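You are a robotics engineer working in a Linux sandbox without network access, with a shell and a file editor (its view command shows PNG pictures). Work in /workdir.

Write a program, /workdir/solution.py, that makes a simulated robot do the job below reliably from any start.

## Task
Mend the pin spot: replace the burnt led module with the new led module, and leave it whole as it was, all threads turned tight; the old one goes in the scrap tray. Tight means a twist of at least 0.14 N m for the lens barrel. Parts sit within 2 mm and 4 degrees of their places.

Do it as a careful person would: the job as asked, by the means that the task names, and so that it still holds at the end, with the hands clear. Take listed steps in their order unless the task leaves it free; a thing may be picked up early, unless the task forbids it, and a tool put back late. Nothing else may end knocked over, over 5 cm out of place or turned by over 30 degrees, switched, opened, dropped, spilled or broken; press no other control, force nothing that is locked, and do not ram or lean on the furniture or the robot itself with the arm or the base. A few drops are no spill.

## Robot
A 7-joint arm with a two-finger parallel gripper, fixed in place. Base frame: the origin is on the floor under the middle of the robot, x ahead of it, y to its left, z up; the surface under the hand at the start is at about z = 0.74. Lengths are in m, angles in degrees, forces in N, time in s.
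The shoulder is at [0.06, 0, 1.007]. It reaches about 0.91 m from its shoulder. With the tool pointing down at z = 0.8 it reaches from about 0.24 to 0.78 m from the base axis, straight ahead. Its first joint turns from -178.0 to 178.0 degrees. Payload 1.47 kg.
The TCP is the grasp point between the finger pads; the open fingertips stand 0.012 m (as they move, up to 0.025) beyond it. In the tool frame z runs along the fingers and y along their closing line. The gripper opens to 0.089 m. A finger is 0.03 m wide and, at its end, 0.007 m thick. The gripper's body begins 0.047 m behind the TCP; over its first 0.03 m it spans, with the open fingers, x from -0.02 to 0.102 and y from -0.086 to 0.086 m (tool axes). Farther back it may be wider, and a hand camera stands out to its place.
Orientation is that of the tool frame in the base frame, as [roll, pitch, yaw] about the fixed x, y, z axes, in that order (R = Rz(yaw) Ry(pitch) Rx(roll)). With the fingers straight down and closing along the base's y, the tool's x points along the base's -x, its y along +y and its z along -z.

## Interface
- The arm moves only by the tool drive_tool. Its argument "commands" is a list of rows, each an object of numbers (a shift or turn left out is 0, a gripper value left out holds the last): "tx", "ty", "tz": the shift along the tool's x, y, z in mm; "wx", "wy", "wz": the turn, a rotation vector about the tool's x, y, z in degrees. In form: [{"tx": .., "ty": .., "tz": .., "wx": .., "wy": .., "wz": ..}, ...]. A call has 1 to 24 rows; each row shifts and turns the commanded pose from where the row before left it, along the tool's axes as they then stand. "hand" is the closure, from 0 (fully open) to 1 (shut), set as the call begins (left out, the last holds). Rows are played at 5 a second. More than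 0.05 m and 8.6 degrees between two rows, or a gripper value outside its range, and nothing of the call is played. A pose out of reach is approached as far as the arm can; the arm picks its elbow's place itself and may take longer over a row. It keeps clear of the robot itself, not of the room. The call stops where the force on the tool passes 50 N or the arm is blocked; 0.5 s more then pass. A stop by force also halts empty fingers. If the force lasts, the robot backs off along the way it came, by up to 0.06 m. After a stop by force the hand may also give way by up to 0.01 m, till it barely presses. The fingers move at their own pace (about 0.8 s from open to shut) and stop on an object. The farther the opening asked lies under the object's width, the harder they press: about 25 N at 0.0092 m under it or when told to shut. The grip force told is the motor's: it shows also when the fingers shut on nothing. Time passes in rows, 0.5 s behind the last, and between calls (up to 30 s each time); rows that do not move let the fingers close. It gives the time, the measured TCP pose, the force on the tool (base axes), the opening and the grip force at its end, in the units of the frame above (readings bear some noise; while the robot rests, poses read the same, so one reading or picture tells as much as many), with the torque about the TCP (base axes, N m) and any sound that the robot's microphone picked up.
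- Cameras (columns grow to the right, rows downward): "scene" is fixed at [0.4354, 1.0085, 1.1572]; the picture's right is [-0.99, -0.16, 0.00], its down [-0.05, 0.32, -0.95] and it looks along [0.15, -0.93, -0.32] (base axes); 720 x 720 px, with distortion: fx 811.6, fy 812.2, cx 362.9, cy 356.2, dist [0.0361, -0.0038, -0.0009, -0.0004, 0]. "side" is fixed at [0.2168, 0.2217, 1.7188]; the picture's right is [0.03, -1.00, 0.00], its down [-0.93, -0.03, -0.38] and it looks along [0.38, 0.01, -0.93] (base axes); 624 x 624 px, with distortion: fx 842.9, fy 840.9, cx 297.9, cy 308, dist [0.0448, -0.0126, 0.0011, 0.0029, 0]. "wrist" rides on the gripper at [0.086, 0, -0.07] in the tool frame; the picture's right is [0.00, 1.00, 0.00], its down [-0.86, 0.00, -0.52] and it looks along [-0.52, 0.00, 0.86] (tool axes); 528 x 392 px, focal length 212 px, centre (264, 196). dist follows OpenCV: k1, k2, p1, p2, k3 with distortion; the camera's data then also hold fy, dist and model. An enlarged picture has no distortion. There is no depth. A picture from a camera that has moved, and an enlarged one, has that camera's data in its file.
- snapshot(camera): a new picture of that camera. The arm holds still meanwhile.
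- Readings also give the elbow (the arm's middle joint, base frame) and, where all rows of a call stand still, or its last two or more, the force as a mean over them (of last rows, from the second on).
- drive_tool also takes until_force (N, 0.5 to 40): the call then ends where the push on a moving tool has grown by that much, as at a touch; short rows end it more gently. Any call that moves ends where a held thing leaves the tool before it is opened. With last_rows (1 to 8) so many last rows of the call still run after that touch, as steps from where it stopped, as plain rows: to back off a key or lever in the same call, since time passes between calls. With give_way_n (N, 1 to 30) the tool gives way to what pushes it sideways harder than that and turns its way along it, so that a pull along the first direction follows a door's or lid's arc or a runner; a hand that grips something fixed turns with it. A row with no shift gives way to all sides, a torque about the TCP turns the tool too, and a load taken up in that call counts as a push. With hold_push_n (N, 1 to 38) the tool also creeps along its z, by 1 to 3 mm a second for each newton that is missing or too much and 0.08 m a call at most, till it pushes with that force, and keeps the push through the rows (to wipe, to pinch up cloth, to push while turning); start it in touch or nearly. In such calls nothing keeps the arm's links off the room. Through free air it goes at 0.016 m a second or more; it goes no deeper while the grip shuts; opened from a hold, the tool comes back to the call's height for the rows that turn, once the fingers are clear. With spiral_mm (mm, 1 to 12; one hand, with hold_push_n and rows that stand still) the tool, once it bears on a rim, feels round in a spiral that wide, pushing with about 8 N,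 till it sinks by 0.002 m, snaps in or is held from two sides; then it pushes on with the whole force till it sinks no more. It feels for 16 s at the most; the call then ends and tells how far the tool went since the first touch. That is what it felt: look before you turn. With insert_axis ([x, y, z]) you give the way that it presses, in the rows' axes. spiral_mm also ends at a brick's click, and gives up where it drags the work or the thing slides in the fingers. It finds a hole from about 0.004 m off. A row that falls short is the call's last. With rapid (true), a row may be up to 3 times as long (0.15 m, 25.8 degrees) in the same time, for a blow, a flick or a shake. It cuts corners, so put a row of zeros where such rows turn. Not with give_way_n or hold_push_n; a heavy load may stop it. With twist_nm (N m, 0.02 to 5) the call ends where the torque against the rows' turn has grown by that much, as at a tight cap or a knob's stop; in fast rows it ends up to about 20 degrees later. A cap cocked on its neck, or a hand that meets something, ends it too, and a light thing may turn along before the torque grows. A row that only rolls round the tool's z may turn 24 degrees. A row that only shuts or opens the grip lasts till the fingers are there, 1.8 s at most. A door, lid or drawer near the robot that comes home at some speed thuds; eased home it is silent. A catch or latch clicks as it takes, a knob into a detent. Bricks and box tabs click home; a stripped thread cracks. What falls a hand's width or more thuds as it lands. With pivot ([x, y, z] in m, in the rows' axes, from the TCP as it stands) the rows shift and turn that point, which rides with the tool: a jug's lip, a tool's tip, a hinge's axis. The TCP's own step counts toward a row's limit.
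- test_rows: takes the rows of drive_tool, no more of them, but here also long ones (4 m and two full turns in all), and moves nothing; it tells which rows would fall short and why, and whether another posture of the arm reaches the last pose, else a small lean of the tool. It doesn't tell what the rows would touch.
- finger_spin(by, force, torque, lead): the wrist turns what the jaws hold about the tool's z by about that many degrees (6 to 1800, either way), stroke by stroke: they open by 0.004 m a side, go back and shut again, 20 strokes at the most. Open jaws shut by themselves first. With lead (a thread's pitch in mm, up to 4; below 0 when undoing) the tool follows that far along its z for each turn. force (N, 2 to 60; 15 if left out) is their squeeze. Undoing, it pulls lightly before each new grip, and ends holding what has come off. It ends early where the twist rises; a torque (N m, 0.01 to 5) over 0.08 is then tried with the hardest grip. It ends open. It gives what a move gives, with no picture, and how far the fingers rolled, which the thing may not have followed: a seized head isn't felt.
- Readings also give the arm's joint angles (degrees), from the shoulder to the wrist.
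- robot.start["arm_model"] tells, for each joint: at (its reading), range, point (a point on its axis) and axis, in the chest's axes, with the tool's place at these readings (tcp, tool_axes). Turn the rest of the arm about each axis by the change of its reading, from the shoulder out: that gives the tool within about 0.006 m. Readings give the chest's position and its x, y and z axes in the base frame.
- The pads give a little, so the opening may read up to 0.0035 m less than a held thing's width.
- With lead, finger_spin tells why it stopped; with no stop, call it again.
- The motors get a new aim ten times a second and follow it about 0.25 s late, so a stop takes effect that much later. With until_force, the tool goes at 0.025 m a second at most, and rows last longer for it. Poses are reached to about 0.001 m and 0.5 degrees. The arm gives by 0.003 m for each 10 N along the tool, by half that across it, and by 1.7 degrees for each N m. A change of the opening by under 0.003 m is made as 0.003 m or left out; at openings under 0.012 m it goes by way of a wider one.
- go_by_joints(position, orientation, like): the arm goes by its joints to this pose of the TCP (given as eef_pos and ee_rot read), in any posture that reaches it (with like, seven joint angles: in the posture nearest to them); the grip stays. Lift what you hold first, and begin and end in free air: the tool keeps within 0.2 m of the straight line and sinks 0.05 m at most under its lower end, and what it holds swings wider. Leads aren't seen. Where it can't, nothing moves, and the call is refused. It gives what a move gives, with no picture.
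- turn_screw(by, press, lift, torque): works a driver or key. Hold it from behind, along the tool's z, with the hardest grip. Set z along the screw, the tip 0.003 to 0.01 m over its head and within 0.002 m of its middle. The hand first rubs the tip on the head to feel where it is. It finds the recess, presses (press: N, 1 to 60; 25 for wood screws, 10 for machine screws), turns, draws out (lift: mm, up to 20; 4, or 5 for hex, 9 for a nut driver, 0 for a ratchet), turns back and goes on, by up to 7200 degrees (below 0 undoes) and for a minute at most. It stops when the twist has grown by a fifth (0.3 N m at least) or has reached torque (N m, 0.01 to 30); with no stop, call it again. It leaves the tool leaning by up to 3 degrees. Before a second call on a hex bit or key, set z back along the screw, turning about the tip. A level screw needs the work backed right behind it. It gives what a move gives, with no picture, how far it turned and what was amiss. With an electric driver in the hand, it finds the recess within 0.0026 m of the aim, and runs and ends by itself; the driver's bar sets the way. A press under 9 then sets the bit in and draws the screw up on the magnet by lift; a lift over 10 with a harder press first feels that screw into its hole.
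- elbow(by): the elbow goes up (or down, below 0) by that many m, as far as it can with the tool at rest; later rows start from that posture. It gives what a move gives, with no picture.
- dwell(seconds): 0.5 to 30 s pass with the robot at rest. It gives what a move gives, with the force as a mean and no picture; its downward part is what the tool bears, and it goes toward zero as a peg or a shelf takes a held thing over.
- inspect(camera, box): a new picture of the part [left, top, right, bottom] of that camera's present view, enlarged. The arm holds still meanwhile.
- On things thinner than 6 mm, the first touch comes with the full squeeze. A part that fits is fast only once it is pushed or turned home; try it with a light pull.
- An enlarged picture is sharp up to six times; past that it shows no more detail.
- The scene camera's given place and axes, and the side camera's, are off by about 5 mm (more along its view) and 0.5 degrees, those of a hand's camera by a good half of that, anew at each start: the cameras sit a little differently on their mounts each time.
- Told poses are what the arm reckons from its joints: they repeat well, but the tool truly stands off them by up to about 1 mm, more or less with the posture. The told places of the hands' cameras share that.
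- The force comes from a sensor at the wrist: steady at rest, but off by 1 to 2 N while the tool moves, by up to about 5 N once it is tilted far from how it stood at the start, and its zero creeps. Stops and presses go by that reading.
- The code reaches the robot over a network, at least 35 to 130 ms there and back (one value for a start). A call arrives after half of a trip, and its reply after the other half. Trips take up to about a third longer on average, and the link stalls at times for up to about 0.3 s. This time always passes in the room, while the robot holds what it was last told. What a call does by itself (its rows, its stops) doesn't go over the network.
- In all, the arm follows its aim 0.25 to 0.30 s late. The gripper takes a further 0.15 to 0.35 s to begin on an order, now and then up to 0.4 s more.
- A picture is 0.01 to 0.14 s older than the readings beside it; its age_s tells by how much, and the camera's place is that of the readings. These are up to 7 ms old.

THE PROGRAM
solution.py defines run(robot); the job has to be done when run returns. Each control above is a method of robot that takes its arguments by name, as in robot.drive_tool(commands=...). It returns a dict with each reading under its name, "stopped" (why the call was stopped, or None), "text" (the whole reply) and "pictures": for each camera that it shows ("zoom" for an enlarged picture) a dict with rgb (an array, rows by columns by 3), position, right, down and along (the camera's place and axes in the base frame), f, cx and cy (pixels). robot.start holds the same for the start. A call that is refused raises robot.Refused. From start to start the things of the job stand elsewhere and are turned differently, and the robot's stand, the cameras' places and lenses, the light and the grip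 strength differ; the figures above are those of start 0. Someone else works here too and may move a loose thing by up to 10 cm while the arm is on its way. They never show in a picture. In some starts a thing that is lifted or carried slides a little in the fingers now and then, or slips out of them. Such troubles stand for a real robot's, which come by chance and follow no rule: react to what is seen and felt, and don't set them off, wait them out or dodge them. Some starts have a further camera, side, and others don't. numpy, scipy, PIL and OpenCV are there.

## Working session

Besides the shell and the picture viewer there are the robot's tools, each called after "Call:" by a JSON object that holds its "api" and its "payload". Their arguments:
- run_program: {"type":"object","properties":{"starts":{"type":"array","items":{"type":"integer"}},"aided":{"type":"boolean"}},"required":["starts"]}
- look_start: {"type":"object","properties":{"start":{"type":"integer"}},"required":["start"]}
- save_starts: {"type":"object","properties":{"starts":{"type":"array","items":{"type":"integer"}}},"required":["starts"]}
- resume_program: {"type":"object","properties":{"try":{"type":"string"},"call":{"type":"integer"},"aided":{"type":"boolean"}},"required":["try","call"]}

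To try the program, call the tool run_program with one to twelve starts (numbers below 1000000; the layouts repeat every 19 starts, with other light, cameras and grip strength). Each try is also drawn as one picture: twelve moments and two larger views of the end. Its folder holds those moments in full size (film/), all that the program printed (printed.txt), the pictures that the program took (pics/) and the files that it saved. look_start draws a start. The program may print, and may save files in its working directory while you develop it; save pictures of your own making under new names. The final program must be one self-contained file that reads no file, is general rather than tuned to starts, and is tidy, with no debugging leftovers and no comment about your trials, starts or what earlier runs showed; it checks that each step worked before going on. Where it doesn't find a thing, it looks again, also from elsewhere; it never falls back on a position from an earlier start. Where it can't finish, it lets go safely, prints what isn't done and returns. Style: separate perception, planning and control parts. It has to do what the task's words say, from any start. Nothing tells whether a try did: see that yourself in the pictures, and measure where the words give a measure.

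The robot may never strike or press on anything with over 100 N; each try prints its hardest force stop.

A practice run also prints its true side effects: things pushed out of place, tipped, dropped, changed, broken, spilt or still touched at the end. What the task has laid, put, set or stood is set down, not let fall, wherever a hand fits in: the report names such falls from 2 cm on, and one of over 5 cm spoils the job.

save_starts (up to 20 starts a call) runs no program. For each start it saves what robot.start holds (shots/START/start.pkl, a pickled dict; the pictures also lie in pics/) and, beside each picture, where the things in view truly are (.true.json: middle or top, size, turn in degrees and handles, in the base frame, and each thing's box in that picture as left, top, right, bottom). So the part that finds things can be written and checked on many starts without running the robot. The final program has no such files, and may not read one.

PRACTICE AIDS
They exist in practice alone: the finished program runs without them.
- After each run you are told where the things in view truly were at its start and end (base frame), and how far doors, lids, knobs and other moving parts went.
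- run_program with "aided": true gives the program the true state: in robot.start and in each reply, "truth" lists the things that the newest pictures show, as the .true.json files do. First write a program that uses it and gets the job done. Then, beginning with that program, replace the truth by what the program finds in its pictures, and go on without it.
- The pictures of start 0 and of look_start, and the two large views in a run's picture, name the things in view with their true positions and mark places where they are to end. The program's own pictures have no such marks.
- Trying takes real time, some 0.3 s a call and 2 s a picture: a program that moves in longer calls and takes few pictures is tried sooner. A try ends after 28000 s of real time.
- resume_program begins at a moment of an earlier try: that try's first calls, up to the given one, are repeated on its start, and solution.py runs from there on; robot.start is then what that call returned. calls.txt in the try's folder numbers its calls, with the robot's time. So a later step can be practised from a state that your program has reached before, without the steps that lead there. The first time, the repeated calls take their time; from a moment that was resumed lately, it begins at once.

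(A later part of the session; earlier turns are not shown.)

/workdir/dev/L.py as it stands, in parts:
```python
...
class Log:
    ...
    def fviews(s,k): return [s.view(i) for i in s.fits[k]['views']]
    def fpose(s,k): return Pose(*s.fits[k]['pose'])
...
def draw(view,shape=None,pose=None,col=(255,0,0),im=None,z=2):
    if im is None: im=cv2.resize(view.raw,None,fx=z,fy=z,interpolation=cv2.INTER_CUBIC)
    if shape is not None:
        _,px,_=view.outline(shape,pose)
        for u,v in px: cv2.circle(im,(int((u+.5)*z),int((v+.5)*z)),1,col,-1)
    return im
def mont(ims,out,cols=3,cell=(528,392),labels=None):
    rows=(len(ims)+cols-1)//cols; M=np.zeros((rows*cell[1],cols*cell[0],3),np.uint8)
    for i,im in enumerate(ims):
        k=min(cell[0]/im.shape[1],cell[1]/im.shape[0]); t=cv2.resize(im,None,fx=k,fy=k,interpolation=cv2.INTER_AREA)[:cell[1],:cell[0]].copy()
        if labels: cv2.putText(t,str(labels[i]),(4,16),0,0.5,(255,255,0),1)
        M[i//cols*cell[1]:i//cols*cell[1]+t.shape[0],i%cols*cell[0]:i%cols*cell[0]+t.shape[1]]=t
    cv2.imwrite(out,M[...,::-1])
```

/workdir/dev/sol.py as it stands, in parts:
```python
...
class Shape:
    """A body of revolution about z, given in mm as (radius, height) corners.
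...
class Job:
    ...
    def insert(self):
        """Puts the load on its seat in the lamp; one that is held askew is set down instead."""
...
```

```bash
cd /workdir; for r in 014_start1 014_start0 014_start12; do grep -E "tighten<|torque grew" runs/$r/trace.txt | awk '{for(i=1;i<=NF;i++) if($i=="Tz") printf "%s/%s ", $(i-5),$(i+1)}'; echo; done; grep -B12 -A12 "PRINT Trying" runs/014_start12/trace.txt | sed 's/follow_route<//; s/ J \[.*//' | cut -c1-190
cat > /tmp/a.py <<'EOF'
import sys; sys.path.insert(0,'/workdir/dev')
from L import *
ims=[];lab=[]
for r in ('014_start6','014_start12'):
    l=Log(r)
    for k,f in enumerate(l.fits):
        if f['tag'].startswith('sight'):
            ims.append(draw(l.fviews(k)[0],Shape(*f['raw']),l.fpose(k),z=1)); lab.append('%.2f'%f['q'])
mont(ims,'/workdir/v/a.png',4,(480,356),lab)
EOF
python /tmp/a.py
```

```text
68.1]/-0.17 174.8]/0.03 172.2]/0.22 169.3]/0.23 166.4]/0.24 163.1]/0.23 161.0]/0.73 
79.9]/-0.19 -169.8]/0.02 -172.5]/0.2 -175.7]/0.23 -178.6]/0.25 178.5]/0.22 176.0]/0.47 
64.9]/-0.2 169.9]/0.01 167.3]/0.24 164.2]/0.25 161.6]/0.39 
184 release<insert<put_together 3  294.1 [0.6894, 0.1009, 0.8621] [-179.9, -1.1, 139.1] F [-0.1, 0.2, 0.2] Tz 0.0 w 0.0547 0.0  
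185 travel<look_at 4 {'hand': 0.0} 295.5 [0.6899, 0.0995, 0.875] [179.9, -0.2, 139.1] F [0.0, 0.2, 0.2] Tz 0.0 w 0.0888 0.1  
   FIT 26 check<locate<put_together CUP_SHAPE q 0.70 [0.6904 0.1003 0.804 ] tilt 0.2 off [-0.2  0.4  0.3] rel [-0.1  0.8 71. ]
187 travel<survey 10 {'hand': 0.0} 298.4 [0.4491, 0.0001, 1.1091] [179.7, 0.1, 159.7] F [0.0, -0.1, 0.1] Tz 0.0 w 0.0888 0.0  
189 travel<survey 10 {'hand': 0.0} 301.2 [0.569, 0.2402, 1.0896] [179.8, -0.1, 175.2] F [0.2, 0.2, 0.1] Tz -0.01 w 0.0888 0.1  
   MAP 7 lamp [0.6903 0.1002 0.7398] tray [ 0.605  -0.04    0.7398] parts ['lens', 'mounted', 'burnt', 'new', 'reflector'] strays [[1.057, 0.601], [1.039, 0.794], [1.054, -0.597], [0.42, -0.
191 travel<look_at 11 {'hand': 0.0} 304.9 [0.6113, 0.2397, 0.8045] [-180.0, 0.1, 133.7] F [0.3, 0.2, 0.1] Tz 0.0 w 0.0888 0.0  
   FIT 27 check<locate<put_together LENS_SHAPE q 0.87 [0.6109 0.2395 0.7398] tilt 0.2 off [ 0.2 -0.5 -0. ] rel [ 0.3 -0.5 64.7]
193 travel<pick 3 {'hand': 0.33} 306.5 [0.6109, 0.2391, 0.786] [-179.9, 0.1, 133.7] F [0.0, 0.1, 0.0] Tz 0.0 w 0.06 0.1  
      TRUE mounted lens [0.603, 0.303, 0.75] foot 0.74 yaw -85.0 tilt 0
194 pick<put_together 4 {'until_force': 5} 307.9 [0.6107, 0.2396, 0.7709] [-180.0, 0.1, 133.7] F [0.1, 0.1, 0.3] Tz 0.0 w 0.06 0.0  
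195 pick<put_together 1 {'hand': 0.73} 309.4 [0.6105, 0.2396, 0.7706] [-180.0, 0.1, 133.2] F [0.0, 0.2, 0.1] Tz 0.0 w 0.024 0.1  
PRINT Trying again: the fingers did not close on the mounted lens.
196 recover<put_together 1 {'hand': 0.39} 310.6 [0.6105, 0.2396, 0.7706] [-180.0, 0.1, 133.2] F [0.1, 0.1, 0.2] Tz 0.0 w 0.054 0.0  
197 recover<put_together 6 {'until_force': 8} 312.5 [0.6107, 0.2397, 0.8002] [-180.0, 0.1, 133.2] F [0.0, 0.2, 0.0] Tz 0.0 w 0.054 0.1  
198 travel<survey 12 {'hand': 0.0} 315.5 [0.4493, 0.0003, 1.1102] [179.7, 0.1, 159.9] F [0.0, 0.2, 0.1] Tz 0.0 w 0.0888 0.2  
200 travel<survey 10 {'hand': 0.0} 318.3 [0.5695, 0.2405, 1.0895] [-179.8, -0.2, 175.0] F [0.2, 0.1, 0.0] Tz 0.0 w 0.0888 0.1  
   MAP 8 lamp [0.6903 0.1002 0.7398] tray [ 0.605  -0.04    0.7398] parts ['lens', 'burnt', 'new', 'reflector'] strays [[1.062, 0.604], [0.606, 0.305], [1.04, 0.794], [1.07, -0.598], [0.25, 
202 travel<look_at 7 {'hand': 0.0} 321.3 [0.6055, 0.305, 0.8597] [-179.9, 0.2, 179.2] F [-0.2, 0.2, 0.1] Tz -0.01 w 0.0888 0.0  
204 travel<look_at 24 {'hand': 0.0} 326.9 [0.6058, 0.305, 0.8602] [179.8, 0.2, 68.4] F [-0.1, 0.0, 0.3] Tz 0.0 w 0.0888 0.1  
205 travel<look_at 3 {'hand': 0.0} 328.1 [0.606, 0.3042, 0.86] [179.9, 0.2, 59.3] F [0.0, 0.1, 0.3] Tz -0.01 w 0.0888 0.0  
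   FIT 28 examine<search<locate LENS_SHAPE q 0.89 [0.6021 0.3025 0.7398] tilt 0.2 off [-3.5 -2.3 -0. ] rel [ -3.   -2.7 120.2]
207 travel<pick 17 {'hand': 0.33} 334.0 [0.6022, 0.3031, 0.7871] [-179.9, 0.2, 139.2] F [0.1, 0.0, 0.0] Tz -0.01 w 0.06 0.1  
208 pick<put_together 4 {'until_force': 5} 335.4 [0.6023, 0.303, 0.7702] [-179.9, 0.2, 139.1] F [0.0, 0.0, 0.3] Tz 0.0 w 0.06 0.1  
209 pick<put_together 1 {'hand': 0.73} 336.9 [0.6023, 0.303, 0.7701] [-179.9, 0.2, 139.1] F [0.0, -0.2, 0.5] Tz 0.0 w 0.0439 25.0  
```

View /workdir/v/a.png

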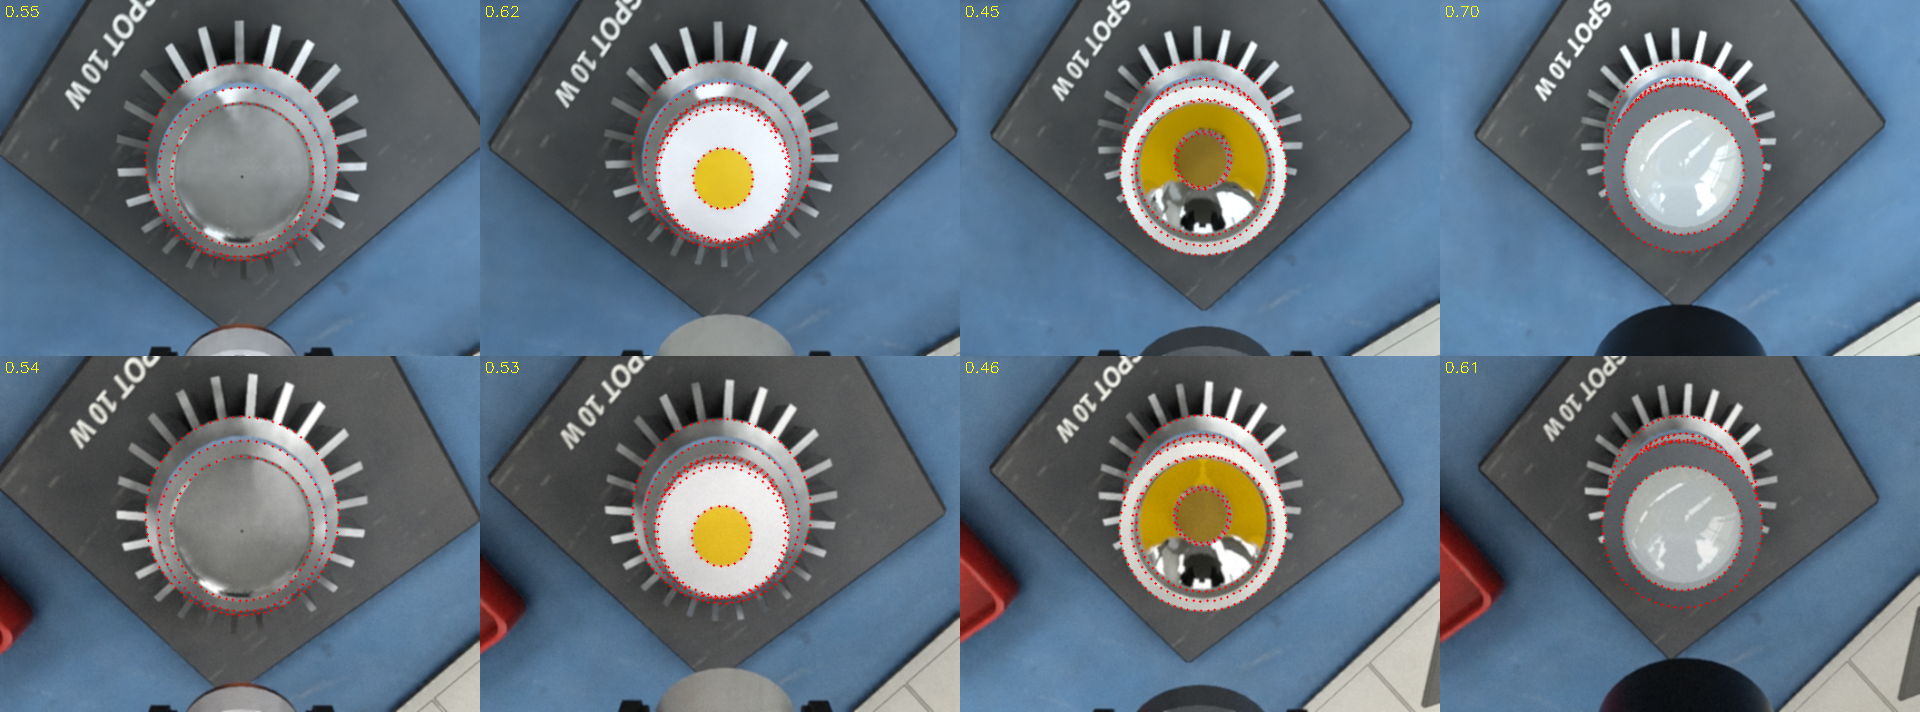

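```bash
cd /workdir; wc -l dev/sol.py; cat dev/build.sh; sed -n 1,420p dev/sol.py
```

```text
1408 dev/sol.py
#!/bin/bash
cd /workdir; cat dev/sol.py $@ > solution.py; python -c "import ast;ast.parse(open('solution.py').read())"
"""Mend the pin spot: swap its burnt led module for the new one and close it up again.

Perception finds the things in pictures of the wrist camera, planning picks grasps, free
spots and paths over a height map, control drives the arm, and Job puts the steps together.
Lengths are in m and angles in degrees unless a comment says otherwise.
"""
from dataclasses import dataclass

import cv2
import numpy as np
from scipy.optimize import least_squares
from scipy.spatial.transform import Rotation


class Setback(Exception):
    """A step went wrong in a way that a fresh look and another try may put right."""


class Failure(Exception):
    """The job cannot go on."""


# ======================================================================================
# Geometry
# ======================================================================================

UP = np.array([0.0, 0.0, 1.0])


def unit(vectors):
    return vectors / np.linalg.norm(vectors, axis=-1, keepdims=True)


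def wrap(angle):
    return (angle + 180) % 360 - 180


def turn(x=0.0, y=0.0, z=0.0):
    """The matrix of a rotation vector."""
    return Rotation.from_rotvec([x, y, z], degrees=True).as_matrix()


def turn_vector(axes):
    return Rotation.from_matrix(axes).as_rotvec(degrees=True)


def circle(radius, height, count):
    angle = np.linspace(0, 2 * np.pi, count, endpoint=False)
    return np.c_[radius * np.cos(angle), radius * np.sin(angle), np.full(count, height)]


def rectangle(size, height):
    corners = np.array([[-1, -1], [1, -1], [1, 1], [-1, 1]]) * np.array(size) / 2
    return np.c_[corners, np.full(4, height)]


def lattice(xs, ys, zs):
    return np.stack(np.meshgrid(xs, ys, zs, indexing="ij"), axis=-1).reshape(-1, 3)


class Pose:
    """A frame: its origin and its axes as columns."""

    def __init__(self, point, axes=np.eye(3)):
        self.point = np.array(point, float)
        self.axes = axes

    def __matmul__(self, other):
        return Pose(self.carry(other.point), self.axes @ other.axes)

    def inverse(self):
        return Pose(-self.point @ self.axes, self.axes.T)

    def carry(self, points):
        return self.point + points @ self.axes.T

    def local(self, points):
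        return (points - self.point) @ self.axes

    def shifted(self, step):
        return Pose(self.point + step, self.axes)

    def raised(self, height):
        return self.shifted(height * UP)

    @property
    def axis(self):
        return self.axes[:, 2]

    @property
    def tilt(self):
        return np.degrees(np.arccos(np.clip(self.axis[2], -1, 1)))


def apart(first, second):
    """The level distance between two points."""
    return np.linalg.norm(first[:2] - second[:2])


# ======================================================================================
# The things of the job
# ======================================================================================

class Shape:
    """A body of revolution about z, given in mm as (radius, height) corners.

    profiles outline its section, rings are the circles that show as edges, and walls
    (radius, from, to) are the cylinders whose flanks show against the background.
    """

    CELL = 0.25

    def __init__(self, profiles, rings, walls):
        self.profiles = [np.array(profile, float) for profile in profiles]
        self.rings = np.array(rings, float).reshape(-1, 2)
        self.walls = np.array(walls, float).reshape(-1, 3)
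        section = np.zeros((400, 600), np.uint8)
        for profile in self.profiles:
            cv2.fillPoly(section, [np.int32(profile[:, ::-1] / self.CELL + [10.5, 0.5])], 1)
        self.section = cv2.erode(section, np.ones((3, 3), np.uint8)) > 0
        self.hull = np.vstack([circle(r, h, 24) for r, h in np.vstack(self.profiles) / 1000])

    def with_on_top(self, other, height):
        """This shape with another one standing in it at that height."""
        rise = 1000 * height
        return Shape(self.profiles + [profile + [0, rise] for profile in other.profiles],
                     np.vstack([self.rings, other.rings + [0, rise]]),
                     np.vstack([self.walls, other.walls + [0, rise, rise]]))

    def visible(self, points, eye):
        steps = np.geomspace(0.0008, 0.07, 22)[:, None, None]
        cells = (points + steps * unit(eye - points)) * 1000 / self.CELL
        rows = np.clip(np.hypot(cells[..., 0], cells[..., 1]) + 0.5, 0, 399).astype(int)
        columns = np.clip(cells[..., 2] + 10.5, 0, 599).astype(int)
        return ~self.section[rows, columns].any(axis=0)

    def edges(self, eye, gap):
        """Points on the edges that are seen from eye, and the edges' directions there."""
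        points = [circle(r, h, int(2 * np.pi * r / gap)) for r, h in self.rings / 1000]
        directions = [unit(np.cross(UP, ring)) for ring in points]
        distance, heading = np.hypot(*eye[:2]), np.arctan2(eye[1], eye[0])
        for radius, low, high in self.walls / 1000:
            if distance > 1.3 * radius:
                angles = heading + np.array([-1, 1]) * np.arccos(radius / distance)
                heights = np.arange(low + gap / 2, high, gap)
                for x, y in zip(radius * np.cos(angles), radius * np.sin(angles)):
                    points.append(lattice(x, y, heights))
                    directions.append(np.tile(UP, (len(heights), 1)))
        points, directions = np.vstack(points), np.vstack(directions)
        seen = self.visible(points, eye)
        return points[seen], directions[seen]


@dataclass(frozen=True, eq=False)
class Part:
    """A round part of the lamp. Its frame lies in the middle of its foot, z to its top."""

    name: str
    shape: Shape
    radius: float
    height: float
    wall: tuple         # the heights between which the fingers can hold it
    grip: float         # the TCP's height over its foot in an upright grasp
    seat: float         # its foot's height over the table once it is put into the lamp
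    entry: float        # how far over the seat its foot meets the part below
    scorched: bool = False

    def middle(self, pose):
        return pose.carry(UP * self.height / 2)

    def resting(self, point, axes):
        """The part's pose with its middle over the point and its lowest edge level with it."""
        pose = Pose(point - axes[:, 2] * self.height / 2, axes)
        return pose.raised(point[2] - pose.carry(self.shape.hull)[:, 2].min())


MODULE_SHAPE = Shape(
    [[(0, 0), (17, 0), (18, 1), (18, 13), (17, 14), (0, 14)]],
    rings=[(17, 0), (18, 0.9), (18, 2.8), (18, 13.1), (17.05, 14.1), (8, 14.3)],
    walls=[(18, 1, 13)])
CUP_SHAPE = Shape(
    [[(18.5, 0), (22, 0), (22, 26), (18.9, 26), (18.7, 19.1), (8.7, 4), (18.5, 4)]],
    rings=[(22.05, -0.2), (18.4, 0.8), (18.4, 3.8), (8.8, 4), (18.6, 19.3), (18.9, 26.2), (22.1, 26)],
    walls=[(22.1, 0, 26)])
LENS_SHAPE = Shape(
    [[(0, 9), (16.5, 9), (16.5, 0), (17.8, 0), (17.8, 6), (22, 6), (22, 15.2), (16.6, 15.2), (0, 20)]],
    rings=[(16.4, 0), (16.4, 7), (17.8, 6), (21.9, 6.1), (22, 15.2), (16.6, 15.1)],
    walls=[(17.8, 0, 6), (22, 6, 15)])
BARREL_SHAPE = Shape(
    [[(24, 0), (27, 0), (27, 54.5), (26, 55.7), (19.3, 55.7), (19.3, 49), (24, 49)]],
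    rings=[(24, 0), (26.9, 0.5), (26.9, 54.7), (26, 55.7), (19.3, 55.7)],
    walls=[(27.15, 2, 54)])
BODY_SHAPE = Shape(
    [[(0, 0), (27, 0), (27, 50.2), (22, 50.2), (22, 58), (18.7, 58), (18.7, 54), (0, 54)]],
    rings=[(27.1, 50.3), (22.2, 58.2), (18.8, 58.4)],
    walls=[])

BURNT = Part("burnt led module", MODULE_SHAPE, 0.018, 0.014, (0.002, 0.013), 0.030, 0.054, 0.004,
             scorched=True)
NEW = Part("new led module", MODULE_SHAPE, 0.018, 0.014, (0.002, 0.013), 0.030, 0.054, 0.004)
CUP = Part("reflector cup", CUP_SHAPE, 0.022, 0.026, (0.0, 0.026), 0.029, 0.064, 0.004)
LENS = Part("mounted lens", LENS_SHAPE, 0.022, 0.020, (0.006, 0.015), 0.0305, 0.084, 0.006)
BARREL = Part("lens barrel", BARREL_SHAPE, 0.027, 0.056, (0.015, 0.054), 0.040, 0.057, 0.047)

TIGHT_SEAT = 0.051      # the barrel's foot over the table when it is screwed home
THREAD_LEAD = 0.002
PLATE_SIZE, PLATE_HEIGHT = (0.13, 0.13), 0.008
TRAY_SIZE, TRAY_HEIGHT, TRAY_FLOOR = (0.12, 0.09), 0.025, 0.004


# ======================================================================================
# Perception
# ======================================================================================

NOMINAL_MOUNT = Pose([0.086, 0, -0.0705], turn(y=-31.13) @ turn(z=90))


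def sample(image, pixels):
    pixels = np.atleast_2d(pixels.astype(np.float32))
    pixels = pixels if pixels.ndim == 3 else pixels[None]
    return cv2.remap(image, pixels[..., 0], pixels[..., 1], cv2.INTER_LINEAR)


class View:
    """A picture of the wrist camera, with its geometry and its edges."""

    def __init__(self, picture, tool, mount):
        self.tool, self.camera = tool, tool @ mount
        self.focal, self.centre = picture["f"], np.array([picture["cx"], picture["cy"]])
        self.rgb = cv2.GaussianBlur(np.asarray(picture["rgb"], np.float32), (0, 0), 0.6) + 3
        self.size = np.array(self.rgb.shape[1::-1])
        tone = cv2.GaussianBlur(np.sqrt(self.rgb), (0, 0), 0.8)
        self.dx = cv2.Sobel(tone, cv2.CV_32F, 1, 0) / 8
        self.dy = cv2.Sobel(tone, cv2.CV_32F, 0, 1) / 8
        power = (self.dx ** 2 + self.dy ** 2).sum(axis=2)
        self.grain = max(0.03, float(np.sqrt(np.percentile(power, 40))))
        doubled = np.dstack([(self.dx ** 2 - self.dy ** 2).sum(axis=2),
                             (2 * self.dx * self.dy).sum(axis=2)])
        self.edge_field = doubled / (power + (3 * self.grain) ** 2)[..., None]

    def project(self, points):
        local = self.camera.local(points)
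        return self.centre + self.focal * local[..., :2] / np.maximum(local[..., 2:], 1e-3)

    def point_at(self, pixel, height):
        ray = self.camera.axes @ np.r_[(pixel - self.centre) / self.focal, 1]
        return self.camera.point + ray * (height - self.camera.point[2]) / ray[2]

    def contains(self, pixels):
        return ((pixels > 3) & (pixels < self.size - 4)).all(axis=-1)

    def read(self, mask, points):
        """Whether each of the points is seen on the mask."""
        return sample(mask.astype(np.float32), self.project(points)) > 0.5

    def table_mask(self, table_colour):
        ratio = np.log(self.rgb / table_colour)
        brightness, fading = ratio.mean(axis=2), ratio[..., 0] - ratio[..., 2]
        blueness = np.log(table_colour[2] / table_colour[0])
        return (fading < 0.45 * blueness) & (brightness > -0.75) & (brightness < 0.45)

    def tray_mask(self):
        return self.rgb[..., 0] > 1.45 * self.rgb[..., 1:].max(axis=2)

    def outline(self, shape, pose, gap=0.002):
        """The shape's edge points in view: in its own frame, as pixels, and their normals."""
        points, directions = shape.edges(pose.local(self.camera.point), gap)
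        pixels = self.project(pose.carry(points))
        along = unit(self.project(pose.carry(points + 1e-4 * directions)) - pixels)
        spacing = 0.7 * gap * self.focal / np.linalg.norm(pose.point - self.camera.point)
        keep = np.unique(pixels // spacing @ [1, 1e4], return_index=True)[1]    # none twice over
        keep = keep[self.contains(pixels[keep])]
        return points[keep], pixels[keep], along[keep, ::-1] * [-1, 1]

    def nearest_edges(self, pixels, normals, reach):
        """The edge within reach along each normal, and how clear it is (0 to 1)."""
        offsets = np.arange(-reach - 1, reach + 1.01, 0.5)
        line = pixels[:, None] + offsets[:, None] * normals[:, None]
        dx, dy = sample(self.dx, line), sample(self.dy, line)
        nx, ny = normals[:, 0, None, None], normals[:, 1, None, None]
        across = np.linalg.norm(dx * nx + dy * ny, axis=2)
        along = np.linalg.norm(dy * nx - dx * ny, axis=2)[:, 1:-1]
        before, here, after = across[:, :-2], across[:, 1:-1], across[:, 2:]
        peak = (here >= before) & (here > after) & (here > 2 * along)
        nearness = np.exp(-0.5 * (offsets[1:-1] / reach) ** 2)
        best = np.arange(len(pixels)), (peak * nearness * here / (here + 4 * self.grain)).argmax(1)
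        bend = np.maximum(2 * here[best] - before[best] - after[best], 1e-6)
        offset = offsets[1:-1][best[1]] + np.clip((after[best] - before[best]) / bend, -1, 1) / 4
        clarity = peak[best] * here[best] ** 2 / (here[best] ** 2 + (3 * self.grain) ** 2)
        return pixels + offset[:, None] * normals, clarity


@dataclass
class Fit:
    pose: Pose
    quality: float = 0.0    # the share of the shape's edge points that the pictures bear out
    count: int = 0          # the number of those points in view

    def evidence(self, chance):
        """How many more edge points are borne out than would be by chance."""
        return (self.quality - chance) * self.count


def slide_onto_edges(view, shape, pose, reach):
    """Shifts the pose level, by up to reach, to where its outline meets the most edges."""
    points, pixels, normals = view.outline(shape, pose, gap=0.003)
    if len(points) < 20:
        return Fit(pose)
    middle = pose.carry(points.mean(axis=0))
    scale = view.focal / np.linalg.norm(middle - view.camera.point)
    stride = max(1, int(0.0006 * scale))
    span = stride * (int(reach * scale / stride) + 1)
    field = cv2.GaussianBlur(view.edge_field, (0, 0), 0.6 * stride)
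    field = cv2.copyMakeBorder(field, span, span, span, span, cv2.BORDER_CONSTANT)
    votes = 0
    for (u, v), (a, b) in zip(np.int32(pixels + 0.5), normals):
        window = field[v:v + 2 * span + 1:stride, u:u + 2 * span + 1:stride]
        votes = votes + window @ np.float32([a * a - b * b, 2 * a * b])
    row, column = np.unravel_index(votes.argmax(), votes.shape)
    pixel = view.project(middle) + stride * np.array([column, row]) - span
    step = view.point_at(pixel, middle[2]) - middle
    return Fit(pose.shifted(step), votes.max() / len(points), len(points))


def settle_on_edges(views, shape, pose, freedoms):
    """Fits the first so many of x, y, z and the two tilts to the edges near the outline."""

    def moved(change):
        change = np.r_[change, np.zeros(5 - freedoms)]
        return Pose(pose.point + change[:3] / 1000, pose.axes @ turn(*change[3:]))

    def misfit(change):
        trial = moved(change)
        return np.concatenate([clarity * ((view.project(trial.carry(points)) - found) * normals).sum(1)
                               for view, points, normals, found, clarity in matches])

    for reach in (6, 4, 2.5, 2):
        matches = []
        for view in views:
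            points, pixels, normals = view.outline(shape, pose)
            if len(points) < 20:
                return Fit(pose)
            matches.append((view, points, normals, *view.nearest_edges(pixels, normals, reach)))
        solution = least_squares(misfit, np.zeros(freedoms), loss="cauchy", f_scale=reach / 4,
                                 max_nfev=8)
        pose = moved(solution.x)
    clarity = np.concatenate([match[-1] for match in matches])
    return Fit(pose, float(np.mean(clarity * (np.abs(solution.fun) <= 1.2 * clarity))), len(clarity))


def fit_shape(views, shape, guesses, reach, freedoms=5, keep=4):
    """The best fit of the shape to the views, starting within reach of the guesses."""
    fits = []
    for view in views:
        rough = [slide_onto_edges(view, shape, guess, reach) for guess in guesses]
        for start in sorted(rough, key=lambda fit: -fit.evidence(0.2))[:keep]:
            fit = settle_on_edges([view], shape, start.pose, freedoms)
            fits.append(fit if len(views) == 1 else settle_on_edges(views, shape, fit.pose, freedoms))
    return max(fits, key=lambda fit: fit.evidence(0.45))


def looks_scorched(views, part, pose):
    """Whether the part's wall and rim are brown."""
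    points = np.vstack([circle(part.radius, np.mean(part.wall), 24),
                        circle(0.9 * part.radius, part.wall[1] + 0.0013, 24)])
    colours = []
    for view in views:
        seen = points[part.shape.visible(points, pose.local(view.camera.point))]
        colours.extend(sample(view.rgb, view.project(pose.carry(seen)))[0])
    red, _, blue = np.median(colours, axis=0)
    return red > 1.3 * blue


def find_part(views, part, guesses, reach, keep=4):
    """The part's pose, or None if the views do not show it near the guesses."""
    fit = fit_shape(views, part.shape, guesses, reach, keep=keep)
    if fit.quality > 0.6 and looks_scorched(views, part, fit.pose) == part.scorched:
        return fit.pose
    return None


def all_attitudes():
    """Axes for a part that may lie any way up."""
    yield np.eye(3)
    yield turn(y=180)
    for tilt, count in ((20, 8), (45, 12), (70, 16), (90, 24), (110, 16), (135, 12), (160, 8)):
        for heading in np.linspace(0, 360, count, endpoint=False):
            yield turn(z=heading) @ turn(y=tilt)


def calibrate_mount(views, barrel):
    """The camera's place on the hand and the barrel's pose, from views all round the barrel.

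    Gives None if the views do not agree.
    """
    top = UP * BARREL.height
    guesses = [barrel.raised(height) for height in np.arange(-0.008, 0.009, 0.002)]
    fits = [fit_shape([view], BARREL.shape, guesses, 0.015, freedoms=3) for view in views]
    sightings = [view.camera.local(fit.pose.carry(top)) for view, fit in zip(views, fits)]

    def unpack(values):
        return (NOMINAL_MOUNT @ Pose(values[:3] / 1000, turn(*values[3:6])),
                barrel.shifted(np.r_[values[6:], 0] / 1000))

    def misfit(values):
        mount, pose = unpack(values)
        errors = []
        for view, seen in zip(views, sightings):
            error = 1000 * ((view.tool @ mount).local(pose.carry(top)) - seen)
            errors.extend(error - 0.7 * (error @ unit(seen)) * unit(seen))  # depth is less sure
        return np.r_[errors, values[:3] * 0.04, values[3:6] * 0.5]

    solution = least_squares(misfit, np.zeros(8))
    if min(fit.quality for fit in fits) < 0.45 or np.abs(solution.fun).max() > 0.8:
        return None
    return unpack(solution.x)


class Grid:
    """Maps of the table top: rows run along x, columns along y."""
```

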